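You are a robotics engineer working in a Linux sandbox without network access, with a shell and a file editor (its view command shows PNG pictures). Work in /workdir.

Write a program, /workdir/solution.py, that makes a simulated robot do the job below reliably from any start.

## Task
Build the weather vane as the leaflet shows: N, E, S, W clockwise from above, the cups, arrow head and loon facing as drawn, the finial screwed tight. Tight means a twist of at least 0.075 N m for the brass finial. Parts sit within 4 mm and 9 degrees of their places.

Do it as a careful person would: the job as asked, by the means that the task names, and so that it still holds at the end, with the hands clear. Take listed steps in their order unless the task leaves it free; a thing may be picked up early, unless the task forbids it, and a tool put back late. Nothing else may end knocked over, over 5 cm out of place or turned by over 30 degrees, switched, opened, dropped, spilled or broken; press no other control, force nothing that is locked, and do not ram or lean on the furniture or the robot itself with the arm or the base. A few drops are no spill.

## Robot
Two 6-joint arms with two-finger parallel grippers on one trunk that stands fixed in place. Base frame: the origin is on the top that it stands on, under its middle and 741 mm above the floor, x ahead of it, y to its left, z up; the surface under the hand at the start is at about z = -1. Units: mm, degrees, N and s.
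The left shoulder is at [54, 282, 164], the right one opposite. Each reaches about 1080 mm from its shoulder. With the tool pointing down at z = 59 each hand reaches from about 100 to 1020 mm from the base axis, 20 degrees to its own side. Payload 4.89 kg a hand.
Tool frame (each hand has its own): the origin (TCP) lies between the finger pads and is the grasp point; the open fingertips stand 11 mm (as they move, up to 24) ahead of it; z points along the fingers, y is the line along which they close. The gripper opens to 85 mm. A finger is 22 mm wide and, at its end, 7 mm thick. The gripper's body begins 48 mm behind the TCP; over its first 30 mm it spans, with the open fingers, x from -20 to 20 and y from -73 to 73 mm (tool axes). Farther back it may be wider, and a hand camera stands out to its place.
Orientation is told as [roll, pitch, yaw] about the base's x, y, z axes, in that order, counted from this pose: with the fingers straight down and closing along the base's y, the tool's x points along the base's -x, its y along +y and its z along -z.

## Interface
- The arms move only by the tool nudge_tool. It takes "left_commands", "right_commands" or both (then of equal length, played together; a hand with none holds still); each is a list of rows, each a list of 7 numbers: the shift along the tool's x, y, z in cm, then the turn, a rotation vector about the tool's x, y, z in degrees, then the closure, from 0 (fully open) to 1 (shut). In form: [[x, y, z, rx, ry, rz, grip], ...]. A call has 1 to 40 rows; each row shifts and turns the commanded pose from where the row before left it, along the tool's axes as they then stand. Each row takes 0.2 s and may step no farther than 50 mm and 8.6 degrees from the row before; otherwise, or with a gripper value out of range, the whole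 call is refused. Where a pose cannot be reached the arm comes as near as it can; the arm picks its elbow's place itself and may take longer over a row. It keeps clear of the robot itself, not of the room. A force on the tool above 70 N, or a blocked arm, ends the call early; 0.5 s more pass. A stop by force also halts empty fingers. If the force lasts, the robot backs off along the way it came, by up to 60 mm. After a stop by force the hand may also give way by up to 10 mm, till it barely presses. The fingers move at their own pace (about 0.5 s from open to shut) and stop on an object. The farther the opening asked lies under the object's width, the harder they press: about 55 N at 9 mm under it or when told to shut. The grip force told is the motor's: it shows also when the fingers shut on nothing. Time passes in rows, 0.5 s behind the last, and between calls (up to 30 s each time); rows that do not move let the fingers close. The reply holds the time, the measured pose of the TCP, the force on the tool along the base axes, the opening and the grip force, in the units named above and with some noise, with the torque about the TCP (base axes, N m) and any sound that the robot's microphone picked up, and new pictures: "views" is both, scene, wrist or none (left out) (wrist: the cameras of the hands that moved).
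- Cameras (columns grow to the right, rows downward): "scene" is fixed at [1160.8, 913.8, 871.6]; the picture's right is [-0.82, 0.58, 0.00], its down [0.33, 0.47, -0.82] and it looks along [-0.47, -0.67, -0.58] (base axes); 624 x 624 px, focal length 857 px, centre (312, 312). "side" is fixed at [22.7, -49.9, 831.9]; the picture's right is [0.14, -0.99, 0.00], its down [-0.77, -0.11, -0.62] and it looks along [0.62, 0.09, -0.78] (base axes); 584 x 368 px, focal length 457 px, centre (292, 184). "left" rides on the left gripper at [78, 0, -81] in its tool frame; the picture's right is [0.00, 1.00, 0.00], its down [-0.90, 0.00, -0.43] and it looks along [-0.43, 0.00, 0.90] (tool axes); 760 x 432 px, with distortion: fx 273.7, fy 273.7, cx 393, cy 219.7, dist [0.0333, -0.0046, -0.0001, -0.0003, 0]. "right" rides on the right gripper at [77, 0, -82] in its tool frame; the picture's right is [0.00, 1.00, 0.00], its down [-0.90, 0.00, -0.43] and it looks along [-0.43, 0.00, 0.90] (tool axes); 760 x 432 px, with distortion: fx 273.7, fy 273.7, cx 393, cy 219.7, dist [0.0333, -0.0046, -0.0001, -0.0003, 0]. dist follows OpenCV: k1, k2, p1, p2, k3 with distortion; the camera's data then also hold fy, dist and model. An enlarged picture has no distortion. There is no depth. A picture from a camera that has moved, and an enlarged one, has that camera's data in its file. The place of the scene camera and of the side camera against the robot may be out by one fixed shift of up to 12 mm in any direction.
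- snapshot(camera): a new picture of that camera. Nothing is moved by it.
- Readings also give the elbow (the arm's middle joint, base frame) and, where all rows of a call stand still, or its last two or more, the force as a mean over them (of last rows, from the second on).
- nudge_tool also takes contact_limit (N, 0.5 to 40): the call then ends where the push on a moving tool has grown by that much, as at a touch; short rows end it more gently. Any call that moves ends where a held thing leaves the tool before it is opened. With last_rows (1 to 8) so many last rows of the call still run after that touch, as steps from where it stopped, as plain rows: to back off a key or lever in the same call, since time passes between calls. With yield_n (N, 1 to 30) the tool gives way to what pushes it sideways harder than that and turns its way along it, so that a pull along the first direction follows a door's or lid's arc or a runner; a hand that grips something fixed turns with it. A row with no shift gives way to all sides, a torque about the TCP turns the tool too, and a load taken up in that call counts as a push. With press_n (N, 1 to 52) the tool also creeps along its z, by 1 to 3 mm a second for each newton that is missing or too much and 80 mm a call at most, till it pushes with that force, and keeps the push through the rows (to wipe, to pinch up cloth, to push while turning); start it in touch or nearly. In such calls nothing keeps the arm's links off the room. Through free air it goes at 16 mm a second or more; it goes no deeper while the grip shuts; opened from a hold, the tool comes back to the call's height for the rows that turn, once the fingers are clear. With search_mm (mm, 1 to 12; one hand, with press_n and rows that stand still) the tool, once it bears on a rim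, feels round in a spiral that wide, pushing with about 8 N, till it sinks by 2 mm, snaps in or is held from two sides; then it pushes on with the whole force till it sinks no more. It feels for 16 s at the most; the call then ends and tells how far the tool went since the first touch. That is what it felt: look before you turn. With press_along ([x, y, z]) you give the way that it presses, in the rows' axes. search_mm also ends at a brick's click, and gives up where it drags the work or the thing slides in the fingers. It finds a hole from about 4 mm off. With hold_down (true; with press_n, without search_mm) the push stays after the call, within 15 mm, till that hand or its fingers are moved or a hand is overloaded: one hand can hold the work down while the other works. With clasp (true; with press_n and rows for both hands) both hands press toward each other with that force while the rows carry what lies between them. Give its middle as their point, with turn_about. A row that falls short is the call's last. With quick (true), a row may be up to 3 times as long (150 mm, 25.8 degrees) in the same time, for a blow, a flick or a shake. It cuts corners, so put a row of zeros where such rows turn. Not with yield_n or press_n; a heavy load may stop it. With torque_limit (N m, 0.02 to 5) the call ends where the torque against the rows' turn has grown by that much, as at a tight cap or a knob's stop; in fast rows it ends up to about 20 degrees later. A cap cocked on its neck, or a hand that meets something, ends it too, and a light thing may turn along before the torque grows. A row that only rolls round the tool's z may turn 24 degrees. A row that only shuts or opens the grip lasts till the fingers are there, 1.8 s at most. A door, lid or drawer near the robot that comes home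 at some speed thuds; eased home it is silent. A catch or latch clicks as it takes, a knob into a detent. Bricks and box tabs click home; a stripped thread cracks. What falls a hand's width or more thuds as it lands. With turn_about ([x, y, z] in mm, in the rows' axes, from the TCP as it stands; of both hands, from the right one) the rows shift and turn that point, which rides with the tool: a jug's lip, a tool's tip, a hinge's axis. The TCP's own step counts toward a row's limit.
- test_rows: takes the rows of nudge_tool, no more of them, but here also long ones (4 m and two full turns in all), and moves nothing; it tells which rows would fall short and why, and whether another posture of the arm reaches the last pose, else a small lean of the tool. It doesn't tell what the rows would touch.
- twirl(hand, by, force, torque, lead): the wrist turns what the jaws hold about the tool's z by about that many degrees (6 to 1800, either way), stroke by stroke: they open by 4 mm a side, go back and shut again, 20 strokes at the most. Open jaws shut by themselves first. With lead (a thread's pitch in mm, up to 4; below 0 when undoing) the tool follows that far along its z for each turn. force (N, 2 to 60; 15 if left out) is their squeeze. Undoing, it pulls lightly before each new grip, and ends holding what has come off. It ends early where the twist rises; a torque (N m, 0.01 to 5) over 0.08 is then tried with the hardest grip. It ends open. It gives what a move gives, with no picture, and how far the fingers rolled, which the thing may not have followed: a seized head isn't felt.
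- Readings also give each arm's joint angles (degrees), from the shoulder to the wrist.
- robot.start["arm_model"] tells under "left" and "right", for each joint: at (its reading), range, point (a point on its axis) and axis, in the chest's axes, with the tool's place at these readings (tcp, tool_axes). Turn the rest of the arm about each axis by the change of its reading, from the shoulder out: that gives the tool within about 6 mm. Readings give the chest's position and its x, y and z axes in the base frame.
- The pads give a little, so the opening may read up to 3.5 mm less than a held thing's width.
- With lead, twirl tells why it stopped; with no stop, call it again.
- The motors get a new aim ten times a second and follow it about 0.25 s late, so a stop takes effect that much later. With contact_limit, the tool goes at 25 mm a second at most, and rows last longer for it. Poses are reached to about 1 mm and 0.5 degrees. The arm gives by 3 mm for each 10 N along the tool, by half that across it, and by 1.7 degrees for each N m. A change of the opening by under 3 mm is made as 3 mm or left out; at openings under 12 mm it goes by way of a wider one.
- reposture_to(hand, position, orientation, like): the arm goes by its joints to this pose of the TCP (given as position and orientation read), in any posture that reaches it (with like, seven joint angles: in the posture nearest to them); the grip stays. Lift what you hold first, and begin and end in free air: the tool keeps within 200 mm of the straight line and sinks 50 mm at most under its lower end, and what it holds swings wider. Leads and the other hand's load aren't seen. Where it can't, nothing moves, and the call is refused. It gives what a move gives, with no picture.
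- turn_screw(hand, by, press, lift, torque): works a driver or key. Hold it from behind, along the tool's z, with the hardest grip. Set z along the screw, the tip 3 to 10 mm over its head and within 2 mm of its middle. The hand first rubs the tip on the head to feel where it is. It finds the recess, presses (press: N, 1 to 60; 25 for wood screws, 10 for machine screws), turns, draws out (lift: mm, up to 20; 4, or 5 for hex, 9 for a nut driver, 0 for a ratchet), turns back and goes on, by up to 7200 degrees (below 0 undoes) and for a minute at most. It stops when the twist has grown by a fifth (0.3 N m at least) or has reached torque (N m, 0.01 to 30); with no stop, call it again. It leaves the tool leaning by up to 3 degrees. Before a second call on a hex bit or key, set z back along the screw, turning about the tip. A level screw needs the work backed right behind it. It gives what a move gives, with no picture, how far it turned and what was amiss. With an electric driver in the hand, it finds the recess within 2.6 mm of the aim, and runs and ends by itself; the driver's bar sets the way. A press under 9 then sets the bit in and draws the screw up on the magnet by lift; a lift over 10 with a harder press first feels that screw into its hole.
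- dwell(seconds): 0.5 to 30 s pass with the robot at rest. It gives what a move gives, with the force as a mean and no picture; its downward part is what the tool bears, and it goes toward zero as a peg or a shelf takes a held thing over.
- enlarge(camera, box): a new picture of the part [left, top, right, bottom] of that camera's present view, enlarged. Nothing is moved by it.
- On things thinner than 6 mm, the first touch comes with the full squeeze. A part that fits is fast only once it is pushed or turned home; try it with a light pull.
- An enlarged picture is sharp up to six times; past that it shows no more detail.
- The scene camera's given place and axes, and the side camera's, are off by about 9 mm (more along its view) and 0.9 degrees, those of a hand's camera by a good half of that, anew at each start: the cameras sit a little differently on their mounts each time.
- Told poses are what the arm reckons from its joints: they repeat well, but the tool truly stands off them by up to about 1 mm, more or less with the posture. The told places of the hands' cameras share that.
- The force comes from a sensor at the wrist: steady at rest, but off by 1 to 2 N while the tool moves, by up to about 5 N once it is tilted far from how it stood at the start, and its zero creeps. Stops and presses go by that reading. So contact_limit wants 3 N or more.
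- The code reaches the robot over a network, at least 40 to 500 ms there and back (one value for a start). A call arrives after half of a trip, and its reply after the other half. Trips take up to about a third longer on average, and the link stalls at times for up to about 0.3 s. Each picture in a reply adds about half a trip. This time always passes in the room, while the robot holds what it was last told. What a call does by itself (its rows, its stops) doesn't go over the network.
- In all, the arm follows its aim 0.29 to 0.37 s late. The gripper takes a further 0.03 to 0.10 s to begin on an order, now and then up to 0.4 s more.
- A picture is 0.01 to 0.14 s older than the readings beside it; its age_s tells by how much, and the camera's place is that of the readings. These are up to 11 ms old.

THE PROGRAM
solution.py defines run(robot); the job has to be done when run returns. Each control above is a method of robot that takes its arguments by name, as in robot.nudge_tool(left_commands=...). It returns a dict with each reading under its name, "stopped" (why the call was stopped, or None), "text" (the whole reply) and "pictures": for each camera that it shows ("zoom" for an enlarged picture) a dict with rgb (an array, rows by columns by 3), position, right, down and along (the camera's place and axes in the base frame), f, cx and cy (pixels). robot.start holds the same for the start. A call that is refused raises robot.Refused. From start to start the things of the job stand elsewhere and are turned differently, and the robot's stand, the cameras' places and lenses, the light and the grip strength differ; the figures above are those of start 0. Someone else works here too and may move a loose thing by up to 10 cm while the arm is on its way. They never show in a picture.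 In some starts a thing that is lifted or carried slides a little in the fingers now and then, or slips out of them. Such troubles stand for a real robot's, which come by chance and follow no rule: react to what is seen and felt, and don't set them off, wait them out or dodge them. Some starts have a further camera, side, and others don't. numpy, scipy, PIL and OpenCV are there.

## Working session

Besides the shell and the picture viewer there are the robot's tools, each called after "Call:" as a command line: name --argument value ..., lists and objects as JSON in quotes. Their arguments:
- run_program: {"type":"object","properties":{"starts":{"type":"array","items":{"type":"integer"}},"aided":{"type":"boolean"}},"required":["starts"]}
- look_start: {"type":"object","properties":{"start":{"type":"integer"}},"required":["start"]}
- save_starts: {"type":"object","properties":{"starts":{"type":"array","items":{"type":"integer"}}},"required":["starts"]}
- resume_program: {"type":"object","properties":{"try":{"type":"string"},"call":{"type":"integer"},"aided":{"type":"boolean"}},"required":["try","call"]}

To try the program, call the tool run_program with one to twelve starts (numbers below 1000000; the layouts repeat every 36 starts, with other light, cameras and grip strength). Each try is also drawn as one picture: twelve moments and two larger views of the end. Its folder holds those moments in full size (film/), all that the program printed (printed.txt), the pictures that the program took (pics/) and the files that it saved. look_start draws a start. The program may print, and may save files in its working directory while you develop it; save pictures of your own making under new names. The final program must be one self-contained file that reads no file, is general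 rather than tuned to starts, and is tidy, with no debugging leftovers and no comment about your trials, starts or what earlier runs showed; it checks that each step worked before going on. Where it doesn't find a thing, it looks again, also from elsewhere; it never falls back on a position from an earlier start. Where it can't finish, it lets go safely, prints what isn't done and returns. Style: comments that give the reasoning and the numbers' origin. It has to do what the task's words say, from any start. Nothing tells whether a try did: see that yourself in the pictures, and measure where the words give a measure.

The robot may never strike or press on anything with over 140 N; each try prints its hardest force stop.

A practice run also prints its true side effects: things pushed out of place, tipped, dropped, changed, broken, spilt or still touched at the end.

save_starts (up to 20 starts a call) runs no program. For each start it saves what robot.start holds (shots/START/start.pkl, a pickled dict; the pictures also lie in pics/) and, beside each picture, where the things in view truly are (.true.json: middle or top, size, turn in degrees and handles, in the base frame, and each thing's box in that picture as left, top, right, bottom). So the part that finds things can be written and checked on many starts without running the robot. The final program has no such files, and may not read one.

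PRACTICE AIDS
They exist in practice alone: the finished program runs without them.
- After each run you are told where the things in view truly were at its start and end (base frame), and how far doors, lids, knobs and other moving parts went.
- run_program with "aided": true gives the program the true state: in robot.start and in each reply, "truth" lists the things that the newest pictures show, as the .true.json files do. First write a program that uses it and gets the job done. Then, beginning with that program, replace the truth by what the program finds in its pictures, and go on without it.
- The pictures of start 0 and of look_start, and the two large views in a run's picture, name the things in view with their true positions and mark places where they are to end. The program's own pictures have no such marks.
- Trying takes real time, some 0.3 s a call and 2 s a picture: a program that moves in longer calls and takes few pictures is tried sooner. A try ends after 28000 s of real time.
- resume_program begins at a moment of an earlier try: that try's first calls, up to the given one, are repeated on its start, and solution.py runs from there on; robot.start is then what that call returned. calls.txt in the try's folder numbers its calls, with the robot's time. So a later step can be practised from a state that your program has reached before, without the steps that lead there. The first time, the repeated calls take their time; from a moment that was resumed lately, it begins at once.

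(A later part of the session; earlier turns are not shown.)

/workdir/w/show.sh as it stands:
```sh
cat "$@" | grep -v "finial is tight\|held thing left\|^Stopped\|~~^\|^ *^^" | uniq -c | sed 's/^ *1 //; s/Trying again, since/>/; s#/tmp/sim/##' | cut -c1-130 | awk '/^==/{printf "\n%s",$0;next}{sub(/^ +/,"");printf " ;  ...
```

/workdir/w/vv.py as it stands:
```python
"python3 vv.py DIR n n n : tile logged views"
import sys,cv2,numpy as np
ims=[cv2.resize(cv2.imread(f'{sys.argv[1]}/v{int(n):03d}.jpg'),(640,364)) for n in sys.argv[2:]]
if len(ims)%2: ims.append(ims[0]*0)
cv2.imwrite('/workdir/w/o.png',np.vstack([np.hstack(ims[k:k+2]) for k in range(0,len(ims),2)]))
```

Call:
run_program --starts '[200,201,202,203,204,205,206,207,208,209,210,211]'

```text
start 200: the program ran to its end; ended at 1745 s after 1224 calls; force stops 0; side effects: none; picture: runs/026_start200/film.png
truly, at the start (base frame, mm): weather vane foot middle [495.0, -4.0, 119.0], turned 84.0 degrees; copper rain skirt middle [611.0, -297.0, 16.0], turned 84.0 degrees; large copper ball middle [620.0, -211.0, 25.0], turned 84.0 degrees; compass cross middle [437.0, -192.0, 13.0], turned 129.0 degrees; mast sleeve middle [541.0, -271.0, 30.0], turned 84.0 degrees; cup rotor middle [476.0, 201.0, 17.0], turned 84.0 degrees; small copper ball middle [582.0, 180.0, 19.0], turned 84.0 degrees; brass thrust ring middle [591.0, 267.0, 18.0], turned 84.0 degrees; vane bar middle [649.0, -20.0, 17.0], turned 84.0 degrees; north letter middle [457.0, -374.0, 33.0], turned 84.0 degrees; east letter middle [611.0, -389.0, 33.0], turned 84.0 degrees; south letter middle [534.0, -382.0, 33.0], turned 84.0 degrees; west letter middle [381.0, -366.0, 33.0], turned 84.0 degrees; wind cup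 middle [459.0, 377.0, 33.0], turned 84.0 degrees; wind cup middle [531.0, 370.0, 33.0], turned 84.0 degrees; wind cup middle [603.0, 362.0, 33.0], turned 84.0 degrees
truly, at the end (base frame, mm): weather vane foot middle [497.0, -3.0, 119.0], turned 82.0 degrees; copper rain skirt middle [498.0, -3.0, 37.0], turned 76.0 degrees; large copper ball middle [497.0, -3.0, 65.0], turned 121.0 degrees; compass cross middle [497.0, -3.0, 90.0], turned 82.0 degrees; mast sleeve middle [496.0, -3.0, 121.0], turned 90.0 degrees; cup rotor middle [510.0, -5.0, 156.0], turned 82.0 degrees; small copper ball middle [497.0, -3.0, 179.0], turned 58.0 degrees; brass thrust ring middle [497.0, -3.0, 195.0], turned 56.0 degrees; vane bar middle [497.0, -3.0, 210.0], turned 84.0 degrees; north letter middle [420.0, 7.0, 110.0], turned 172.0 degrees; east letter middle [507.0, 73.0, 110.0], turned 82.0 degrees; south letter middle [573.0, -14.0, 110.0], turned -8.0 degrees; west letter middle [486.0, -79.0, 110.0], turned -98.0 degrees; wind cup middle [477.0, 51.0, 172.0], turned 112.0 degrees; wind cup middle [554.0, -14.0, 172.0], turned -8.0 degrees; wind cup middle [460.0, -48.0, 172.0], turned -128.0 degrees
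Trying again, since the left arm was stopped: stopped in row 13 (left hand): the held thing left the tool; the commanded pose is now the measured one.
The finial is tight, at 0.15 N m.
The weather vane is built.

start 201: the program ran to its end; ended at 1392 s after 910 calls; force stops 0; side effects: none; picture: runs/026_start201/film.png
truly, at the start (base frame, mm): weather vane foot middle [482.0, -43.0, 119.0], turned 79.0 degrees; copper rain skirt middle [568.0, -344.0, 17.0], turned 79.0 degrees; large copper ball middle [585.0, -260.0, 25.0], turned 79.0 degrees; compass cross middle [407.0, -224.0, 14.0], turned 124.0 degrees; mast sleeve middle [502.0, -311.0, 31.0], turned 79.0 degrees; cup rotor middle [483.0, 162.0, 17.0], turned 79.0 degrees; small copper ball middle [586.0, 131.0, 19.0], turned 79.0 degrees; brass thrust ring middle [603.0, 216.0, 18.0], turned 79.0 degrees; vane bar middle [633.0, -74.0, 17.0], turned 79.0 degrees; north letter middle [409.0, -405.0, 34.0], turned 79.0 degrees; east letter middle [560.0, -436.0, 34.0], turned 79.0 degrees; south letter middle [485.0, -420.0, 34.0], turned 79.0 degrees; west letter middle [334.0, -390.0, 34.0], turned 79.0 degrees; wind cup middle [483.0, 338.0, 34.0], turned 79.0 degrees; wind cup middle [554.0, 323.0, 34.0], turned 79.0 degrees; wind cup middle [624.0, 309.0, 34.0], turned 79.0 degrees
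truly, at the end (base frame, mm): weather vane foot middle [483.0, -44.0, 119.0], turned 78.0 degrees; copper rain skirt middle [483.0, -43.0, 38.0], turned 70.0 degrees; large copper ball middle [482.0, -43.0, 65.0], turned 83.0 degrees; compass cross middle [483.0, -43.0, 90.0], turned 78.0 degrees; mast sleeve middle [483.0, -43.0, 121.0], turned 101.0 degrees; cup rotor middle [495.0, -46.0, 155.0], turned 76.0 degrees; small copper ball middle [483.0, -43.0, 178.0], turned 72.0 degrees; brass thrust ring middle [483.0, -43.0, 195.0], turned 35.0 degrees; vane bar middle [483.0, -44.0, 209.0], turned -103.0 degrees; north letter middle [408.0, -27.0, 110.0], turned 168.0 degrees; east letter middle [498.0, 32.0, 110.0], turned 78.0 degrees; south letter middle [557.0, -59.0, 110.0], turned -12.0 degrees; west letter middle [467.0, -118.0, 110.0], turned -102.0 degrees; wind cup middle [469.0, 13.0, 172.0], turned 106.0 degrees; wind cup middle [441.0, -83.0, 172.0], turned -134.0 degrees; wind cup middle [538.0, -59.0, 172.0], turned -13.0 degrees
Trying again, since the right arm was stopped: stopped in row 30 (right hand): the held thing left the tool; the commanded pose is now the measured one.
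The finial is tight, at 0.17 N m.
The weather vane is built.

start 202: the program ran to its end; ended at 3137 s after 2081 calls; force stops 0; side effects: none; picture: runs/026_start202/film.png
truly, at the start (base frame, mm): weather vane foot middle [494.0, -9.0, 112.0], turned 87.0 degrees; copper rain skirt middle [622.0, -291.0, 11.0], turned 87.0 degrees; large copper ball middle [626.0, -206.0, 19.0], turned 87.0 degrees; compass cross middle [446.0, -196.0, 8.0], turned 132.0 degrees; mast sleeve middle [552.0, -268.0, 25.0], turned 87.0 degrees; cup rotor middle [466.0, 192.0, 12.0], turned 87.0 degrees; small copper ball middle [571.0, 177.0, 13.0], turned 87.0 degrees; brass thrust ring middle [575.0, 262.0, 13.0], turned 87.0 degrees; vane bar middle [646.0, -17.0, 12.0], turned 87.0 degrees; north letter middle [475.0, -374.0, 28.0], turned 87.0 degrees; east letter middle [626.0, -382.0, 28.0], turned 87.0 degrees; south letter middle [551.0, -378.0, 28.0], turned 87.0 degrees; west letter middle [399.0, -369.0, 28.0], turned 87.0 degrees; wind cup middle [441.0, 364.0, 28.0], turned 87.0 degrees; wind cup middle [512.0, 360.0, 28.0], turned 87.0 degrees; wind cup middle [583.0, 356.0, 28.0], turned 87.0 degrees
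truly, at the end (base frame, mm): weather vane foot middle [494.0, -9.0, 112.0], turned 83.0 degrees; copper rain skirt middle [494.0, -10.0, 31.0], turned 58.0 degrees; large copper ball middle [494.0, -9.0, 59.0], turned 107.0 degrees; compass cross middle [494.0, -9.0, 84.0], turned 83.0 degrees; mast sleeve middle [493.0, -9.0, 114.0], turned 86.0 degrees; cup rotor middle [506.0, -11.0, 148.0], turned 82.0 degrees; small copper ball middle [493.0, -9.0, 171.0], turned 50.0 degrees; brass thrust ring middle [494.0, -9.0, 187.0], turned 67.0 degrees; vane bar middle [494.0, -9.0, 201.0], turned -92.0 degrees; north letter middle [419.0, 1.0, 103.0], turned 173.0 degrees; east letter middle [503.0, 66.0, 103.0], turned 83.0 degrees; south letter middle [569.0, -18.0, 103.0], turned -7.0 degrees; west letter middle [485.0, -84.0, 103.0], turned -97.0 degrees; wind cup middle [457.0, -53.0, 164.0], turned -127.0 degrees; wind cup middle [474.0, 44.0, 164.0], turned 113.0 degrees; wind cup middle [550.0, -19.0, 164.0], turned -7.0 degrees
Trying again, since the small ball is no longer where it was.
Trying again, since the fingers missed the bar.
Trying again, since the finial doesn't come tight.
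The finial is tight, at 0.13 N m.
The weather vane is built.

start 203: the program did not end by itself; ended at 8128 s after 2772 calls; force stops 0; side effects: none; picture: runs/026_start203/film.png
truly, at the start (base frame, mm): weather vane foot middle [497.0, 59.0, 122.0], turned 92.0 degrees; copper rain skirt middle [654.0, -224.0, 17.0], turned 92.0 degrees; large copper ball middle [651.0, -135.0, 25.0], turned 92.0 degrees; compass cross middle [463.0, -140.0, 14.0], turned 137.0 degrees; mast sleeve middle [579.0, -206.0, 31.0], turned 92.0 degrees; cup rotor middle [450.0, 266.0, 18.0], turned 92.0 degrees; small copper ball middle [561.0, 259.0, 19.0], turned 92.0 degrees; brass thrust ring middle [558.0, 348.0, 19.0], turned 92.0 degrees; vane bar middle [655.0, 63.0, 18.0], turned 92.0 degrees; north letter middle [508.0, -322.0, 34.0], turned 92.0 degrees; east letter middle [666.0, -317.0, 34.0], turned 92.0 degrees; south letter middle [587.0, -319.0, 34.0], turned 92.0 degrees; west letter middle [429.0, -324.0, 34.0], turned 92.0 degrees; wind cup middle [410.0, 443.0, 34.0], turned 92.0 degrees; wind cup middle [484.0, 445.0, 34.0], turned 92.0 degrees; wind cup middle [558.0, 447.0, 34.0], turned 92.0 degrees
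truly, at the end (base frame, mm): weather vane foot middle [497.0, 59.0, 122.0], turned 92.0 degrees; copper rain skirt middle [654.0, -224.0, 17.0], turned 92.0 degrees; large copper ball middle [651.0, -135.0, 25.0], turned 92.0 degrees; compass cross middle [463.0, -140.0, 14.0], turned 137.0 degrees; mast sleeve middle [579.0, -206.0, 31.0], turned 92.0 degrees; cup rotor middle [450.0, 266.0, 18.0], turned 92.0 degrees; small copper ball middle [561.0, 259.0, 19.0], turned 92.0 degrees; brass thrust ring middle [558.0, 348.0, 19.0], turned 92.0 degrees; vane bar middle [655.0, 63.0, 18.0], turned 92.0 degrees; north letter middle [508.0, -322.0, 34.0], turned 92.0 degrees; east letter middle [666.0, -317.0, 34.0], turned 92.0 degrees; south letter middle [587.0, -319.0, 34.0], turned 92.0 degrees; west letter middle [429.0, -324.0, 34.0], turned 92.0 degrees; wind cup middle [410.0, 443.0, 34.0], turned 92.0 degrees; wind cup middle [484.0, 445.0, 34.0], turned 92.0 degrees; wind cup middle [558.0, 447.0, 34.0], turned 92.0 degrees
Trying again, since the cup is not to be seen.
solution.py:638: RuntimeWarning: divide by zero encountered in divide
  column, row = (np.clip(view.focal * a / z + view.centre[k] + 1.5, 0, view.size[k] + 1).astype(int)
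Trying again, since the cup is not to be seen.
Trying again, since the cup is not to be seen.
Trying again, since the cup is not to be seen.
Trying again, since the cup is not to be seen.
Trying again, since the cup is not to be seen.
Trying again, since the cup is not to be seen.
Trying again, since the cup is not to be seen.
Trying again, since the cup is not to be seen.

start 204: the program ran to its end; ended at 1486 s after 944 calls; force stops 0; side effects: none; picture: runs/026_start204/film.png
truly, at the start (base frame, mm): weather vane foot middle [517.0, 116.0, 116.0], turned 97.0 degrees; copper rain skirt middle [695.0, -145.0, 13.0], turned 97.0 degrees; large copper ball middle [685.0, -58.0, 22.0], turned 97.0 degrees; compass cross middle [502.0, -81.0, 10.0], turned 142.0 degrees; mast sleeve middle [621.0, -134.0, 27.0], turned 97.0 degrees; cup rotor middle [453.0, 313.0, 14.0], turned 97.0 degrees; small copper ball middle [561.0, 317.0, 16.0], turned 97.0 degrees; brass thrust ring middle [551.0, 403.0, 15.0], turned 97.0 degrees; vane bar middle [671.0, 135.0, 14.0], turned 97.0 degrees; north letter middle [562.0, -254.0, 30.0], turned 97.0 degrees; east letter middle [716.0, -235.0, 30.0], turned 97.0 degrees; south letter middle [639.0, -244.0, 30.0], turned 97.0 degrees; west letter middle [485.0, -263.0, 30.0], turned 97.0 degrees; wind cup middle [397.0, 482.0, 30.0], turned 97.0 degrees; wind cup middle [469.0, 491.0, 30.0], turned 97.0 degrees; wind cup middle [541.0, 499.0, 30.0], turned 97.0 degrees
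truly, at the end (base frame, mm): weather vane foot middle [517.0, 116.0, 116.0], turned 97.0 degrees; copper rain skirt middle [517.0, 116.0, 34.0], turned 75.0 degrees; large copper ball middle [518.0, 116.0, 62.0], turned 120.0 degrees; compass cross middle [518.0, 116.0, 87.0], turned 97.0 degrees; mast sleeve middle [517.0, 116.0, 118.0], turned 112.0 degrees; cup rotor middle [530.0, 117.0, 153.0], turned 98.0 degrees; small copper ball middle [518.0, 116.0, 176.0], turned 71.0 degrees; brass thrust ring middle [518.0, 116.0, 193.0], turned 14.0 degrees; vane bar middle [518.0, 116.0, 207.0], turned -83.0 degrees; north letter middle [441.0, 107.0, 108.0], turned -174.0 degrees; east letter middle [509.0, 193.0, 108.0], turned 97.0 degrees; south letter middle [595.0, 125.0, 108.0], turned 7.0 degrees; west letter middle [526.0, 39.0, 108.0], turned -85.0 degrees; wind cup middle [494.0, 63.0, 170.0], turned -113.0 degrees; wind cup middle [484.0, 163.0, 170.0], turned 128.0 degrees; wind cup middle [575.0, 121.0, 170.0], turned 8.0 degrees
Trying again, since the skirt caught 72 mm over its place.
Trying again, since the cross caught 7 mm over its place.
Trying again, since the left arm was stopped: stopped in row 27 (left hand): the held thing left the tool; the commanded pose is now the measured one.
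The finial is tight, at 0.29 N m.
The weather vane is built.

start 205: the program did not end by itself; ended at 6909 s after 1788 calls; force stops 0; side effects: none; picture: runs/026_start205/film.png
truly, at the start (base frame, mm): weather vane foot middle [468.0, 139.0, 114.0], turned 99.0 degrees; copper rain skirt middle [653.0, -116.0, 11.0], turned 99.0 degrees; large copper ball middle [640.0, -30.0, 20.0], turned 99.0 degrees; compass cross middle [458.0, -58.0, 8.0], turned 144.0 degrees; mast sleeve middle [578.0, -108.0, 25.0], turned 99.0 degrees; cup rotor middle [398.0, 334.0, 12.0], turned 99.0 degrees; small copper ball middle [506.0, 341.0, 14.0], turned 99.0 degrees; brass thrust ring middle [493.0, 427.0, 13.0], turned 99.0 degrees; vane bar middle [621.0, 162.0, 12.0], turned 99.0 degrees; north letter middle [523.0, -229.0, 28.0], turned 99.0 degrees; east letter middle [676.0, -206.0, 28.0], turned 99.0 degrees; south letter middle [599.0, -217.0, 28.0], turned 99.0 degrees; west letter middle [446.0, -240.0, 28.0], turned 99.0 degrees; wind cup middle [337.0, 501.0, 28.0], turned 99.0 degrees; wind cup middle [409.0, 512.0, 28.0], turned 99.0 degrees; wind cup middle [481.0, 523.0, 28.0], turned 99.0 degrees
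truly, at the end (base frame, mm): weather vane foot middle [462.0, 130.0, 114.0], turned 98.0 degrees; copper rain skirt middle [652.0, -117.0, 11.0], turned 99.0 degrees; large copper ball middle [639.0, -31.0, 20.0], turned 99.0 degrees; compass cross middle [458.0, -58.0, 8.0], turned 144.0 degrees; mast sleeve middle [578.0, -109.0, 25.0], turned 99.0 degrees; cup rotor middle [397.0, 333.0, 12.0], turned 99.0 degrees; small copper ball middle [505.0, 340.0, 14.0], turned 99.0 degrees; brass thrust ring middle [492.0, 426.0, 13.0], turned 99.0 degrees; vane bar middle [620.0, 162.0, 12.0], turned 99.0 degrees; north letter middle [522.0, -229.0, 28.0], turned 99.0 degrees; east letter middle [675.0, -206.0, 28.0], turned 99.0 degrees; south letter middle [599.0, -218.0, 28.0], turned 99.0 degrees; west letter middle [446.0, -241.0, 28.0], turned 99.0 degrees; wind cup middle [337.0, 500.0, 28.0], turned 99.0 degrees; wind cup middle [409.0, 511.0, 28.0], turned 99.0 degrees; wind cup middle [480.0, 522.0, 28.0], turned 99.0 degrees
Trying again, since the ring is not to be seen.
solution.py:638: RuntimeWarning: divide by zero encountered in divide
  column, row = (np.clip(view.focal * a / z + view.centre[k] + 1.5, 0, view.size[k] + 1).astype(int)
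Trying again, since the cup is not to be seen.
Trying again, since the cup is not to be seen.
Trying again, since the cup is not to be seen.
Trying again, since the right arm fell short.
Trying again, since the cup is not to be seen.
Trying again, since the cup is not to be seen.

start 206: the program ran to its end; ended at 1875 s after 1013 calls; force stops 0; side effects: none; picture: runs/026_start206/film.png
truly, at the start (base frame, mm): weather vane foot middle [511.0, -5.0, 123.0], turned 83.0 degrees; copper rain skirt middle [623.0, -311.0, 17.0], turned 83.0 degrees; large copper ball middle [634.0, -222.0, 26.0], turned 83.0 degrees; compass cross middle [446.0, -198.0, 14.0], turned 128.0 degrees; mast sleeve middle [551.0, -282.0, 32.0], turned 83.0 degrees; cup rotor middle [496.0, 208.0, 18.0], turned 83.0 degrees; small copper ball middle [605.0, 184.0, 20.0], turned 83.0 degrees; brass thrust ring middle [617.0, 273.0, 19.0], turned 83.0 degrees; vane bar middle [669.0, -25.0, 18.0], turned 83.0 degrees; north letter middle [463.0, -387.0, 35.0], turned 83.0 degrees; east letter middle [621.0, -407.0, 35.0], turned 83.0 degrees; south letter middle [542.0, -397.0, 35.0], turned 83.0 degrees; west letter middle [383.0, -376.0, 35.0], turned 83.0 degrees; wind cup middle [483.0, 391.0, 35.0], turned 83.0 degrees; wind cup middle [557.0, 381.0, 35.0], turned 83.0 degrees; wind cup middle [631.0, 372.0, 35.0], turned 83.0 degrees
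truly, at the end (base frame, mm): weather vane foot middle [511.0, -5.0, 123.0], turned 82.0 degrees; copper rain skirt middle [512.0, -5.0, 39.0], turned 78.0 degrees; large copper ball middle [511.0, -5.0, 68.0], turned 110.0 degrees; compass cross middle [511.0, -5.0, 94.0], turned 82.0 degrees; mast sleeve middle [512.0, -5.0, 126.0], turned 81.0 degrees; cup rotor middle [524.0, -8.0, 162.0], turned 81.0 degrees; small copper ball middle [511.0, -5.0, 186.0], turned 54.0 degrees; brass thrust ring middle [511.0, -5.0, 203.0], turned 56.0 degrees; vane bar middle [511.0, -5.0, 218.0], turned 82.0 degrees; north letter middle [432.0, 5.0, 115.0], turned 172.0 degrees; east letter middle [522.0, 74.0, 115.0], turned 82.0 degrees; south letter middle [590.0, -16.0, 115.0], turned -8.0 degrees; west letter middle [500.0, -84.0, 115.0], turned -98.0 degrees; wind cup middle [570.0, -17.0, 179.0], turned -8.0 degrees; wind cup middle [492.0, 51.0, 179.0], turned 111.0 degrees; wind cup middle [472.0, -50.0, 179.0], turned -129.0 degrees
Trying again, since the fingers missed the bar.
The finial is tight, at 0.15 N m.
The weather vane is built.

start 207: the program ran to its end; ended at 3075 s after 1214 calls; force stops 0; side effects: none; picture: runs/026_start207/film.png
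truly, at the start (base frame, mm): weather vane foot middle [504.0, -11.0, 111.0], turned 83.0 degrees; copper rain skirt middle [610.0, -298.0, 12.0], turned 83.0 degrees; large copper ball middle [620.0, -214.0, 20.0], turned 83.0 degrees; compass cross middle [444.0, -192.0, 9.0], turned 128.0 degrees; mast sleeve middle [543.0, -270.0, 26.0], turned 83.0 degrees; cup rotor middle [490.0, 190.0, 13.0], turned 83.0 degrees; small copper ball middle [592.0, 167.0, 15.0], turned 83.0 degrees; brass thrust ring middle [603.0, 251.0, 14.0], turned 83.0 degrees; vane bar middle [653.0, -29.0, 13.0], turned 83.0 degrees; north letter middle [459.0, -369.0, 29.0], turned 83.0 degrees; east letter middle [608.0, -387.0, 29.0], turned 83.0 degrees; south letter middle [534.0, -378.0, 29.0], turned 83.0 degrees; west letter middle [385.0, -359.0, 29.0], turned 83.0 degrees; wind cup middle [477.0, 361.0, 29.0], turned 83.0 degrees; wind cup middle [547.0, 353.0, 29.0], turned 83.0 degrees; wind cup middle [617.0, 344.0, 29.0], turned 83.0 degrees
truly, at the end (base frame, mm): weather vane foot middle [505.0, -11.0, 111.0], turned 83.0 degrees; copper rain skirt middle [505.0, -10.0, 32.0], turned 77.0 degrees; large copper ball middle [504.0, -10.0, 60.0], turned 91.0 degrees; compass cross middle [504.0, -11.0, 84.0], turned 82.0 degrees; mast sleeve middle [504.0, -11.0, 114.0], turned 86.0 degrees; cup rotor middle [517.0, -12.0, 148.0], turned 83.0 degrees; small copper ball middle [504.0, -10.0, 170.0], turned 66.0 degrees; brass thrust ring middle [504.0, -10.0, 186.0], turned 37.0 degrees; vane bar middle [505.0, -10.0, 200.0], turned -88.0 degrees; north letter middle [430.0, 0.0, 103.0], turned 173.0 degrees; east letter middle [515.0, 64.0, 103.0], turned 82.0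 degrees; south letter middle [579.0, -20.0, 103.0], turned -8.0 degrees; west letter middle [495.0, -85.0, 103.0], turned -98.0 degrees; wind cup middle [527.0, -48.0, 20.0], turned -32.0 degrees; wind cup middle [561.0, -20.0, 164.0], turned -7.0 degrees; wind cup middle [485.0, 42.0, 164.0], turned 111.0 degrees
The finial is tight, at 0.19 N m.
Trying again, since the cup isn't at its place.
Trying again, since the right arm was stopped: stopped in row 20 (right hand): the held thing left the tool; the commanded pose is now the measured one.
Trying again, since the cup slipped out.
Trying again, since the fingers missed the cup.
Trying again, since the cup isn't at its place.
Trying again, since there is no way to bring the cup to its place.
Trying again, since there is no way to bring the cup to its place.
Trying again, since there is no way to bring the cup to its place.
Trying again, since there is no way to bring the cup to its place.
Stopped, since there is no way to bring the cup to its place.
Not fitted: cup.

start 208: the program ran to its end; ended at 1325 s after 880 calls; force stops 0; side effects: none; picture: runs/026_start208/film.png
truly, at the start (base frame, mm): weather vane foot middle [483.0, 89.0, 116.0], turned 94.0 degrees; copper rain skirt middle [652.0, -187.0, 11.0], turned 94.0 degrees; large copper ball middle [645.0, -98.0, 20.0], turned 94.0 degrees; compass cross middle [458.0, -111.0, 8.0], turned 139.0 degrees; mast sleeve middle [576.0, -172.0, 26.0], turned 94.0 degrees; cup rotor middle [427.0, 293.0, 12.0], turned 94.0 degrees; small copper ball middle [538.0, 291.0, 14.0], turned 94.0 degrees; brass thrust ring middle [532.0, 380.0, 13.0], turned 94.0 degrees; vane bar middle [641.0, 100.0, 12.0], turned 94.0 degrees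; north letter middle [510.0, -291.0, 29.0], turned 94.0 degrees; east letter middle [668.0, -280.0, 29.0], turned 94.0 degrees; south letter middle [589.0, -286.0, 29.0], turned 94.0 degrees; west letter middle [431.0, -297.0, 29.0], turned 94.0 degrees; wind cup middle [379.0, 469.0, 29.0], turned 94.0 degrees; wind cup middle [453.0, 474.0, 29.0], turned 94.0 degrees; wind cup middle [527.0, 479.0, 29.0], turned 94.0 degrees
truly, at the end (base frame, mm): weather vane foot middle [483.0, 89.0, 116.0], turned 94.0 degrees; copper rain skirt middle [484.0, 88.0, 33.0], turned 71.0 degrees; large copper ball middle [483.0, 88.0, 62.0], turned 116.0 degrees; compass cross middle [483.0, 88.0, 87.0], turned 93.0 degrees; mast sleeve middle [483.0, 88.0, 119.0], turned 111.0 degrees; cup rotor middle [496.0, 90.0, 154.0], turned 96.0 degrees; small copper ball middle [483.0, 89.0, 178.0], turned 56.0 degrees; brass thrust ring middle [483.0, 89.0, 195.0], turned 56.0 degrees; vane bar middle [483.0, 89.0, 210.0], turned 93.0 degrees; north letter middle [404.0, 84.0, 108.0], turned -177.0 degrees; east letter middle [479.0, 167.0, 108.0], turned 93.0 degrees; south letter middle [562.0, 93.0, 108.0], turned 3.0 degrees; west letter middle [488.0, 10.0, 108.0], turned -87.0 degrees; wind cup middle [450.0, 138.0, 171.0], turned 126.0 degrees; wind cup middle [542.0, 93.0, 171.0], turned 6.0 degrees; wind cup middle [457.0, 35.0, 171.0], turned -114.0 degrees
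The finial is tight, at 0.23 N m.
Trying again, since the loon isn't at its place.
Trying again, since the loon isn't at its place.
The weather vane is built.

start 209: the program ran to its end; ended at 1528 s after 818 calls; force stops 0; side effects: none; picture: runs/026_start209/film.png
truly, at the start (base frame, mm): weather vane foot middle [511.0, 85.0, 112.0], turned 92.0 degrees; copper rain skirt middle [661.0, -179.0, 13.0], turned 92.0 degrees; large copper ball middle [658.0, -96.0, 21.0], turned 92.0 degrees; compass cross middle [481.0, -102.0, 10.0], turned 137.0 degrees; mast sleeve middle [590.0, -163.0, 27.0], turned 92.0 degrees; cup rotor middle [465.0, 279.0, 14.0], turned 92.0 degrees; small copper ball middle [570.0, 274.0, 16.0], turned 92.0 degrees; brass thrust ring middle [567.0, 358.0, 15.0], turned 92.0 degrees; vane bar middle [660.0, 91.0, 14.0], turned 92.0 degrees; north letter middle [525.0, -273.0, 30.0], turned 92.0 degrees; east letter middle [674.0, -268.0, 30.0], turned 92.0 degrees; south letter middle [599.0, -270.0, 30.0], turned 92.0 degrees; west letter middle [450.0, -276.0, 30.0], turned 92.0 degrees; wind cup middle [426.0, 446.0, 30.0], turned 92.0 degrees; wind cup middle [495.0, 448.0, 30.0], turned 92.0 degrees; wind cup middle [565.0, 451.0, 30.0], turned 92.0 degrees
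truly, at the end (base frame, mm): weather vane foot middle [512.0, 85.0, 112.0], turned 92.0 degrees; copper rain skirt middle [513.0, 86.0, 34.0], turned 76.0 degrees; large copper ball middle [512.0, 85.0, 61.0], turned 115.0 degrees; compass cross middle [512.0, 85.0, 85.0], turned 92.0 degrees; mast sleeve middle [513.0, 86.0, 114.0], turned 109.0 degrees; cup rotor middle [524.0, 86.0, 148.0], turned 93.0 degrees; small copper ball middle [512.0, 85.0, 170.0], turned 59.0 degrees; brass thrust ring middle [512.0, 85.0, 186.0], turned 51.0 degrees; vane bar middle [512.0, 85.0, 200.0], turned -88.0 degrees; north letter middle [438.0, 83.0, 104.0], turned -178.0 degrees; east letter middle [510.0, 160.0, 104.0], turned 92.0 degrees; south letter middle [586.0, 88.0, 104.0], turned 2.0 degrees; west letter middle [515.0, 11.0, 104.0], turned -88.0 degrees; wind cup middle [484.0, 37.0, 164.0], turned -117.0 degrees; wind cup middle [484.0, 133.0, 164.0], turned 123.0 degrees; wind cup middle [568.0, 85.0, 164.0], turned 3.0 degrees
The finial is tight, at 0.16 N m.
The weather vane is built.

start 210: the program ran to its end; ended at 1426 s after 881 calls; force stops 0; side effects: none; picture: runs/026_start210/film.png
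truly, at the start (base frame, mm): weather vane foot middle [485.0, 8.0, 111.0], turned 80.0 degrees; copper rain skirt middle [577.0, -286.0, 11.0], turned 80.0 degrees; large copper ball middle [592.0, -202.0, 19.0], turned 80.0 degrees; compass cross middle [415.0, -171.0, 8.0], turned 125.0 degrees; mast sleeve middle [510.0, -255.0, 25.0], turned 80.0 degrees; cup rotor middle [480.0, 210.0, 12.0], turned 80.0 degrees; small copper ball middle [582.0, 182.0, 14.0], turned 80.0 degrees; brass thrust ring middle [597.0, 266.0, 13.0], turned 80.0 degrees; vane bar middle [633.0, -18.0, 12.0], turned 80.0 degrees; north letter middle [422.0, -350.0, 28.0], turned 80.0 degrees; east letter middle [571.0, -376.0, 28.0], turned 80.0 degrees; south letter middle [496.0, -363.0, 28.0], turned 80.0 degrees; west letter middle [348.0, -337.0, 28.0], turned 80.0 degrees; wind cup middle [476.0, 383.0, 28.0], turned 80.0 degrees; wind cup middle [546.0, 371.0, 28.0], turned 80.0 degrees; wind cup middle [616.0, 359.0, 28.0], turned 80.0 degrees
truly, at the end (base frame, mm): weather vane foot middle [485.0, 8.0, 111.0], turned 79.0 degrees; copper rain skirt middle [485.0, 8.0, 32.0], turned 91.0 degrees; large copper ball middle [486.0, 8.0, 59.0], turned 97.0 degrees; compass cross middle [485.0, 8.0, 84.0], turned 79.0 degrees; mast sleeve middle [485.0, 8.0, 114.0], turned 75.0 degrees; cup rotor middle [497.0, 5.0, 148.0], turned 79.0 degrees; small copper ball middle [485.0, 7.0, 170.0], turned 57.0 degrees; brass thrust ring middle [485.0, 7.0, 186.0], turned 37.0 degrees; vane bar middle [485.0, 8.0, 201.0], turned -101.0 degrees; north letter middle [411.0, 22.0, 103.0], turned 169.0 degrees; east letter middle [500.0, 82.0, 103.0], turned 79.0 degrees; south letter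 middle [559.0, -7.0, 103.0], turned -11.0 degrees; west letter middle [471.0, -66.0, 103.0], turned -101.0 degrees; wind cup middle [469.0, 62.0, 164.0], turned 109.0 degrees; wind cup middle [540.0, -6.0, 164.0], turned -11.0 degrees; wind cup middle [446.0, -34.0, 164.0], turned -131.0 degrees
The finial is tight, at 0.15 N m.
The weather vane is built.

start 211: the program ran to its end; ended at 1536 s after 914 calls; force stops 0; side effects: none; picture: runs/026_start211/film.png
truly, at the start (base frame, mm): weather vane foot middle [510.0, 46.0, 118.0], turned 100.0 degrees; copper rain skirt middle [703.0, -205.0, 14.0], turned 100.0 degrees; large copper ball middle [687.0, -119.0, 23.0], turned 100.0 degrees; compass cross middle [506.0, -152.0, 11.0], turned 145.0 degrees; mast sleeve middle [628.0, -199.0, 29.0], turned 100.0 degrees; cup rotor middle [434.0, 240.0, 15.0], turned 100.0 degrees; small copper ball middle [542.0, 249.0, 17.0], turned 100.0 degrees; brass thrust ring middle [527.0, 335.0, 16.0], turned 100.0 degrees; vane bar middle [663.0, 74.0, 15.0], turned 100.0 degrees; north letter middle [576.0, -321.0, 32.0], turned 100.0 degrees; east letter middle [729.0, -294.0, 32.0], turned 100.0 degrees; south letter middle [652.0, -308.0, 32.0], turned 100.0 degrees; west letter middle [500.0, -335.0, 32.0], turned 100.0 degrees; wind cup middle [369.0, 405.0, 32.0], turned 100.0 degrees; wind cup middle [440.0, 418.0, 32.0], turned 100.0 degrees; wind cup middle [512.0, 431.0, 32.0], turned 100.0 degrees
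truly, at the end (base frame, mm): weather vane foot middle [510.0, 47.0, 118.0], turned 100.0 degrees; copper rain skirt middle [510.0, 47.0, 36.0], turned 68.0 degrees; large copper ball middle [510.0, 46.0, 64.0], turned -20.0 degrees; compass cross middle [510.0, 47.0, 89.0], turned 100.0 degrees; mast sleeve middle [509.0, 47.0, 120.0], turned 109.0 degrees; cup rotor middle [522.0, 49.0, 155.0], turned 100.0 degrees; small copper ball middle [510.0, 47.0, 178.0], turned 86.0 degrees; brass thrust ring middle [509.0, 47.0, 194.0], turned 113.0 degrees; vane bar middle [509.0, 47.0, 209.0], turned -81.0 degrees; north letter middle [434.0, 33.0, 109.0], turned -170.0 degrees; east letter middle [497.0, 123.0, 109.0], turned 100.0 degrees; south letter middle [586.0, 61.0, 109.0], turned 10.0 degrees; west letter middle [524.0, -30.0, 109.0], turned -81.0 degrees; wind cup middle [487.0, -7.0, 171.0], turned -110.0 degrees; wind cup middle [474.0, 93.0, 171.0], turned 131.0 degrees; wind cup middle [567.0, 54.0, 171.0], turned 10.0 degrees
Trying again, since the large ball is no longer where it was.
Trying again, since the fingers missed the bar.
The finial is tight, at 0.16 N m.
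The weather vane is built.
```

```bash
cd /workdir; for r in runs/026*; do echo $r $(grep '^== call' $r/log.txt | tail -1); done; tail -3 runs/026_start203/printed.txt | cut -c1-200; tail -2 runs/026_start203/calls.txt | cut -c1-200; ls runs/026_start203 | grep -v '^v[0-9]' ; df -h /workdir | tail -1; head -50 runs/026_start203/log.txt | cut -c1-170
```

```text
runs/026_start200 == call 688 t 1035.00 cpu 148.04 wall 1769.17
runs/026_start201 == call 636 t 951.30 cpu 123.34 wall 1569.89
runs/026_start202 == call 1328 t 2125.30 cpu 130.65 wall 4561.60
runs/026_start203 == call 2499 t 7356.80 cpu 13634.14 wall 25671.66
runs/026_start204 == call 687 t 1041.70 cpu 183.00 wall 1933.52
runs/026_start205 == call 1712 t 6634.00 cpu 14556.61 wall 26311.83
runs/026_start206 == call 637 t 1193.60 cpu 131.13 wall 1812.58
runs/026_start207 == call 1197 t 3007.40 cpu 987.15 wall 5628.59
runs/026_start208 == call 867 t 1308.00 cpu 146.09 wall 2444.52
runs/026_start209 == call 612 t 1114.90 cpu 208.25 wall 2006.64
runs/026_start210 == call 645 t 1019.70 cpu 161.76 wall 1771.42
runs/026_start211 == call 674 t 1110.60 cpu 293.61 wall 2222.27
Trying again, since the cup is not to be seen.
Trying again, since the cup is not to be seen.
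Trying again, since the cup is not to be seen.
2771 8128.3 s nudge_tool
2772 8128.4 s enlarge
calls.txt
film
film.png
log.txt
pics
printed.txt
solution.py
state00.pkl
state00_1108.pkl
state00_1394.pkl
state00_1659.pkl
state00_1940.pkl
state00_2214.pkl
state00_231.pkl
state00_2499.pkl
state00_529.pkl
state00_814.pkl
survey.pkl
/dev/vda        252G   25G   57G  30% /
leaflet 0.98 (295.8 74.1 7.3 |-0.4 0.5 91.1) #1
cal [0.94, 0.95, 0.93, 0.92, 0.94] [497.11 59.52 5.34 91.46 0.99 -0.78 -0.84 7.86 0.46 0.67 0.83]
leaflet 0.99 (290.8 79.5 0.5 |-0.0 -0.1 90.1) #2
cal [0.92, 0.88, 0.85, 0.92, 0.97] [497.08 58.89 5.54 91.50 0.99 0.69 -0.61 -14.30 -0.36 -0.36 -0.19]
scene 0.92 (9.9 -4.2 -10.1 |-0.6 0.2 0.1) #3
found bar 0.96 (0.1 -158.3 0.0 |-0.0 -0.0 -0.0)
found cross 0.94 (-197.9 38.6 0.0 |0.0 -0.0 -45.0)
found sleeve 0.99 (-267.0 -75.4 -0.0 |0.0 -0.0 -91.1)
found loon 0.91 (326.5 -158.4 14.0 |-0.0 -0.0 0.0)
found skirt 0.97 (-286.8 -149.5 0.0 |0.0 -0.0 -91.5)
found rotor 0.87 (206.7 55.3 -0.0 |0.0 0.0 -89.8)
found large ball 0.95 (-197.5 -149.8 -0.0 |-0.0 -0.0 -91.6)
found small ball 0.95 (196.9 -69.4 -0.0 |-0.0 -0.0 -85.5)
found cup 0.90 (385.7 -69.0 14.0 |-0.0 -0.0 -0.9)
found arrow 0.87 (197.0 -158.4 14.1 |-0.0 0.0 0.1)
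found cup 0.84 (384.5 5.9 14.1 |0.0 0.0 -4.6)
  identify N [0.00 0.00 0.00 0.61 0.64 0.77 0.90] (-381.0 -1.0 14.4 |-0.1 -0.2 -0.1) #4
  identify N [0.00 0.00 0.00 0.61 0.64 0.77 0.90] (-381.0 -1.0 14.4 |-0.1 -0.2 -0.1) #5
  identify W [0.00 0.00 0.00 0.88 0.59 0.67] (-381.4 78.2 14.4 |0.2 -0.1 -0.0) #6
  identify W [0.00 0.00 0.00 0.88 0.59 0.67] (-381.4 78.2 14.4 |0.2 -0.1 -0.0) #7
  identify E [0.00 0.00 0.00 0.69 0.86] (-380.6 -159.9 13.9 |-0.4 0.0 -1.3) #8
  identify E [0.00 0.00 0.00 0.69 0.86] (-380.6 -159.9 13.9 |-0.4 0.0 -1.3) #9
  identify S [0.00 0.00 0.57 0.87] (-380.7 -80.2 14.0 |-0.0 -0.3 -0.1) #10
  identify S [0.00 0.00 0.57 0.87] (-380.7 -80.2 14.0 |-0.0 -0.3 -0.1) #11
  identify finial [0.90 0.77 0.00] (-138.7 -84.2 0.2 |-0.4 0.5 -90.6) #12
  identify finial [0.90 0.77 0.00] (-138.7 -84.2 0.2 |-0.4 0.5 -90.6) #13
  identify ring [0.95 0.00] (286.5 -68.6 8.8 |-0.6 -0.1 -91.4) #14
  identify ring [0.95 0.00] (286.5 -68.6 8.8 |-0.6 -0.1 -91.4) #15
== call 112 t 217.20 cpu 75.60 wall 533.18
  seek [] #16
  seek [] #17
  seek [] #18
  seek [] #19
  seek [] #20
  seek [] #21
  seek [] #22
  seek [] #23
  seek [] #24
  seek [[397.0, 73.0]] #25
  seek [] #26
  seek [] #27
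  seek [] #28
  seek [] #29
  seek [] #30
  seek [[-400.0, -160.0] [-225.0, -154.0]] #31
  seek [] #32
  seek [[392.0, 79.0]] #33
!! the cup is not to be seen
== call 231 t 525.60 cpu 191.76 wall 1047.78
  seek [[-328.0, -263.0] [-406.0, -181.0] [-198.0, -155.0] [-286.0, -149.0] [-138.0, -86.0] [-268.0, -80.0] [-405.0, -89.0] [-247.0, -11.0] [-150.0, -11.0] [-406.0, 2.0]]
```

```bash
cd /workdir; head -42 runs/026_start205/log.txt | cut -c1-150; sed -n 98,112p runs/026_start203/calls.txt | tr '\n' ';'; cd w; python3 vv.py ../runs/026_start203 25 33 ; sh show.sh /tmp/o/e.txt | grep -v "OK" | cut -c1-300;  sh show.sh /tmp/o/f.txt | grep -v "OK" | cut -c1-300; grep -c OK /tmp/o/e.txt /tmp/o/f.txt; grep -h "HIT\|BAD\|DROP\|PRESS\|SHORT" /tmp/o/[ef].txt | awk '{$NF=""; print}' | sort | uniq -c
```

```text
leaflet 0.98 (273.2 70.2 7.0 |0.6 -0.2 98.3) #1
cal [0.93, 0.93, 0.89, 0.88, 0.93] [466.94 140.00 1.38 98.52 0.96 -2.33 -1.67 8.02 -0.62 -0.26 -0.33]
leaflet 0.98 (274.1 65.1 -3.5 |0.0 -0.1 98.6) #2
cal [0.94, 0.89, 0.88, 0.93, 0.91] [467.41 140.05 1.31 98.44 0.96 1.20 0.52 4.75 -0.24 0.29 0.33]
scene 0.90 (-13.6 -13.3 -5.2 |-0.3 -0.3 0.8) #3
found bar 0.93 (-0.1 -154.6 -0.0 |-0.0 0.0 -0.0)
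found cross 0.91 (-193.9 38.7 0.0 |0.0 -0.0 -45.0)
found rotor 0.89 (203.4 53.4 0.0 |0.0 -0.0 -89.8)
found sleeve 0.98 (-261.2 -72.8 -0.0 |0.0 -0.0 -97.8)
found loon 0.90 (319.6 -155.3 13.7 |-0.0 -0.0 -0.1)
found skirt 0.96 (-280.5 -145.1 -0.0 |0.0 0.0 -98.3)
found small ball 0.98 (194.2 -68.0 -0.0 |0.0 0.0 -99.9)
found large ball 0.95 (-193.5 -145.3 -0.0 |0.0 -0.0 -103.1)
found arrow 0.89 (192.9 -154.9 13.7 |-0.0 0.0 -0.5)
found cup 0.85 (377.4 -68.1 13.7 |-0.0 0.0 -0.8)
found cup 0.82 (377.5 77.3 13.7 |-0.0 -0.0 -0.4)
found cup 0.80 (377.1 4.7 13.7 |-0.0 0.0 -2.1)
  identify N [0.00 0.00 0.00 0.00 0.65 0.82] (-372.4 -0.6 13.7 |-0.1 -0.2 0.1) #4
  identify N [0.00 0.00 0.00 0.00 0.65 0.82] (-372.4 -0.6 13.7 |-0.1 -0.2 0.1) #5
  identify W [0.00 0.00 0.79 0.56 0.58] (-372.5 76.8 13.7 |-0.1 -0.1 -0.1) #6
  identify W [0.00 0.00 0.79 0.56 0.58] (-372.5 76.8 13.7 |-0.1 -0.1 -0.1) #7
  identify E [0.00 0.00 0.63 0.79] (-372.6 -155.4 13.6 |-0.3 -0.1 -0.2) #8
  identify E [0.00 0.00 0.63 0.79] (-372.6 -155.4 13.6 |-0.3 -0.1 -0.2) #9
  identify S [0.00 0.00 0.79] (-372.4 -77.9 13.4 |-0.2 -0.2 -0.1) #10
  identify S [0.00 0.00 0.79] (-372.4 -77.9 13.4 |-0.2 -0.2 -0.1) #11
  identify finial [0.86 0.67] (-135.4 -82.7 -0.4 |0.4 0.1 -98.9) #12
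  identify finial [0.86 0.67] (-135.4 -82.7 -0.4 |0.4 0.1 -98.9) #13
== call 104 t 198.70 cpu 65.86 wall 491.02
  seek [] #14
  seek [] #15
  seek [] #16
  seek [] #17
  seek [] #18
  seek [] #19
  seek [] #20
  seek [[281.0, -70.0]] #21
  seek [[332.0, 272.0] [229.0, 284.0]] #22
  track W 0.80 (-0.1 0.6 0.0 |0.0 -0.0 0.1) #23
  seek [] #24
  seek [] #25
  seek [] #26
  seek [] #27
98 180.5 s test_rows;99 186.2 s nudge_tool;100 186.5 s test_rows;101 191.2 s nudge_tool;102 191.2 s enlarge;103 191.7 s test_rows;104 196.4 s nudge_tool;105 200.6 s test_rows;106 205.3 s nudge_tool;107 205.3 s enlarge;108 205.7 s test_rows;109 210.4 s nudge_tool;110 210.8 s test_rows;111 217.2 s nudge_tool;112 217.2 s enlarge;
== 9_3 FAIL ['sleeve', 'rotor', 'cup', 'cup', 'cup', 'small ball', 'ring', 'bar', 'loon', 'arrow', 'finial'] calls 2136 t 3624 cpu ; moved S (-391.7 -175.0 13.8 |0.0 0.0 -42.0) ; moved large ball (-166.9 -169.1 0.0 |0.0 0.0 -2.9) ; moved N (-360.5 -35.5 13.8 |0.0 0.0 15.9) ; slide S (3.9 0.0 -3.9 |0
== 11_3 FAIL ['cup', 'cup', 'small ball', 'ring', 'bar', 'loon', 'arrow', 'finial'] calls 1882 t 2913 cpu 8280 ; moved sleeve (-224.9 -104.0 0.0 |0.0 0.0 44.5) ; HIT right hand sleeve 1.84 ; HIT right hand sleeve 2.75 ; HIT right hand sleeve 5.96 ; slide N (-2.3 -0.0 -1.9 |0.0 10.8 0.0) ; slide slee


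== 15_912 FAIL ['small ball'] calls 355 t 678 cpu 1822 ; slip small ball h 41.70 (187.4 -83.8 22.5 |136.6 44.5 112.0) ; HIT left load foot 1.49 ; HIT left load foot 2.57 ; HIT left load foot 3.67 ; HIT left load foot 4.74 ; HIT left load foot 5.79 ; HIT left load foot 6.83 ; HIT left load foot 7.83 
== 22_1202 FAIL ['cross'] calls 234 t 365 cpu 282 ; slip cross h 89.77 (-206.6 -0.1 13.3 |-180.0 0.0 179.4) ; 2 > there is no way to bring the cross to its place.
== 0_1212 FAIL ['small ball'] calls 350 t 652 cpu 1546 ; slip small ball h 22.50 (207.4 -47.9 5.8 |-20.1 -36.4 52.8) ; HIT left load foot 1.36 ; HIT left load foot 2.45 ; HIT left load foot 3.51 ; HIT left load foot 4.56 ; HIT left load foot 5.60 ; HIT left load foot 6.66 ; HIT left load foot 7.69 ;

/tmp/o/e.txt:9
/tmp/o/f.txt:105
      1 BAD turn at seat bar 
      1 BAD turn at seat ring 
      1 DROP N 
      1 DROP cup 
      1 DROP sleeve 
      2 DROP small ball 
      1 HIT left hand small ball 
      1 HIT left load arrow 
     16 HIT left load foot 
      9 HIT left load rotor 
      3 HIT right hand sleeve 
      1 HIT right load cross 
      7 HIT right load foot 
      1 HIT right load large ball 
```

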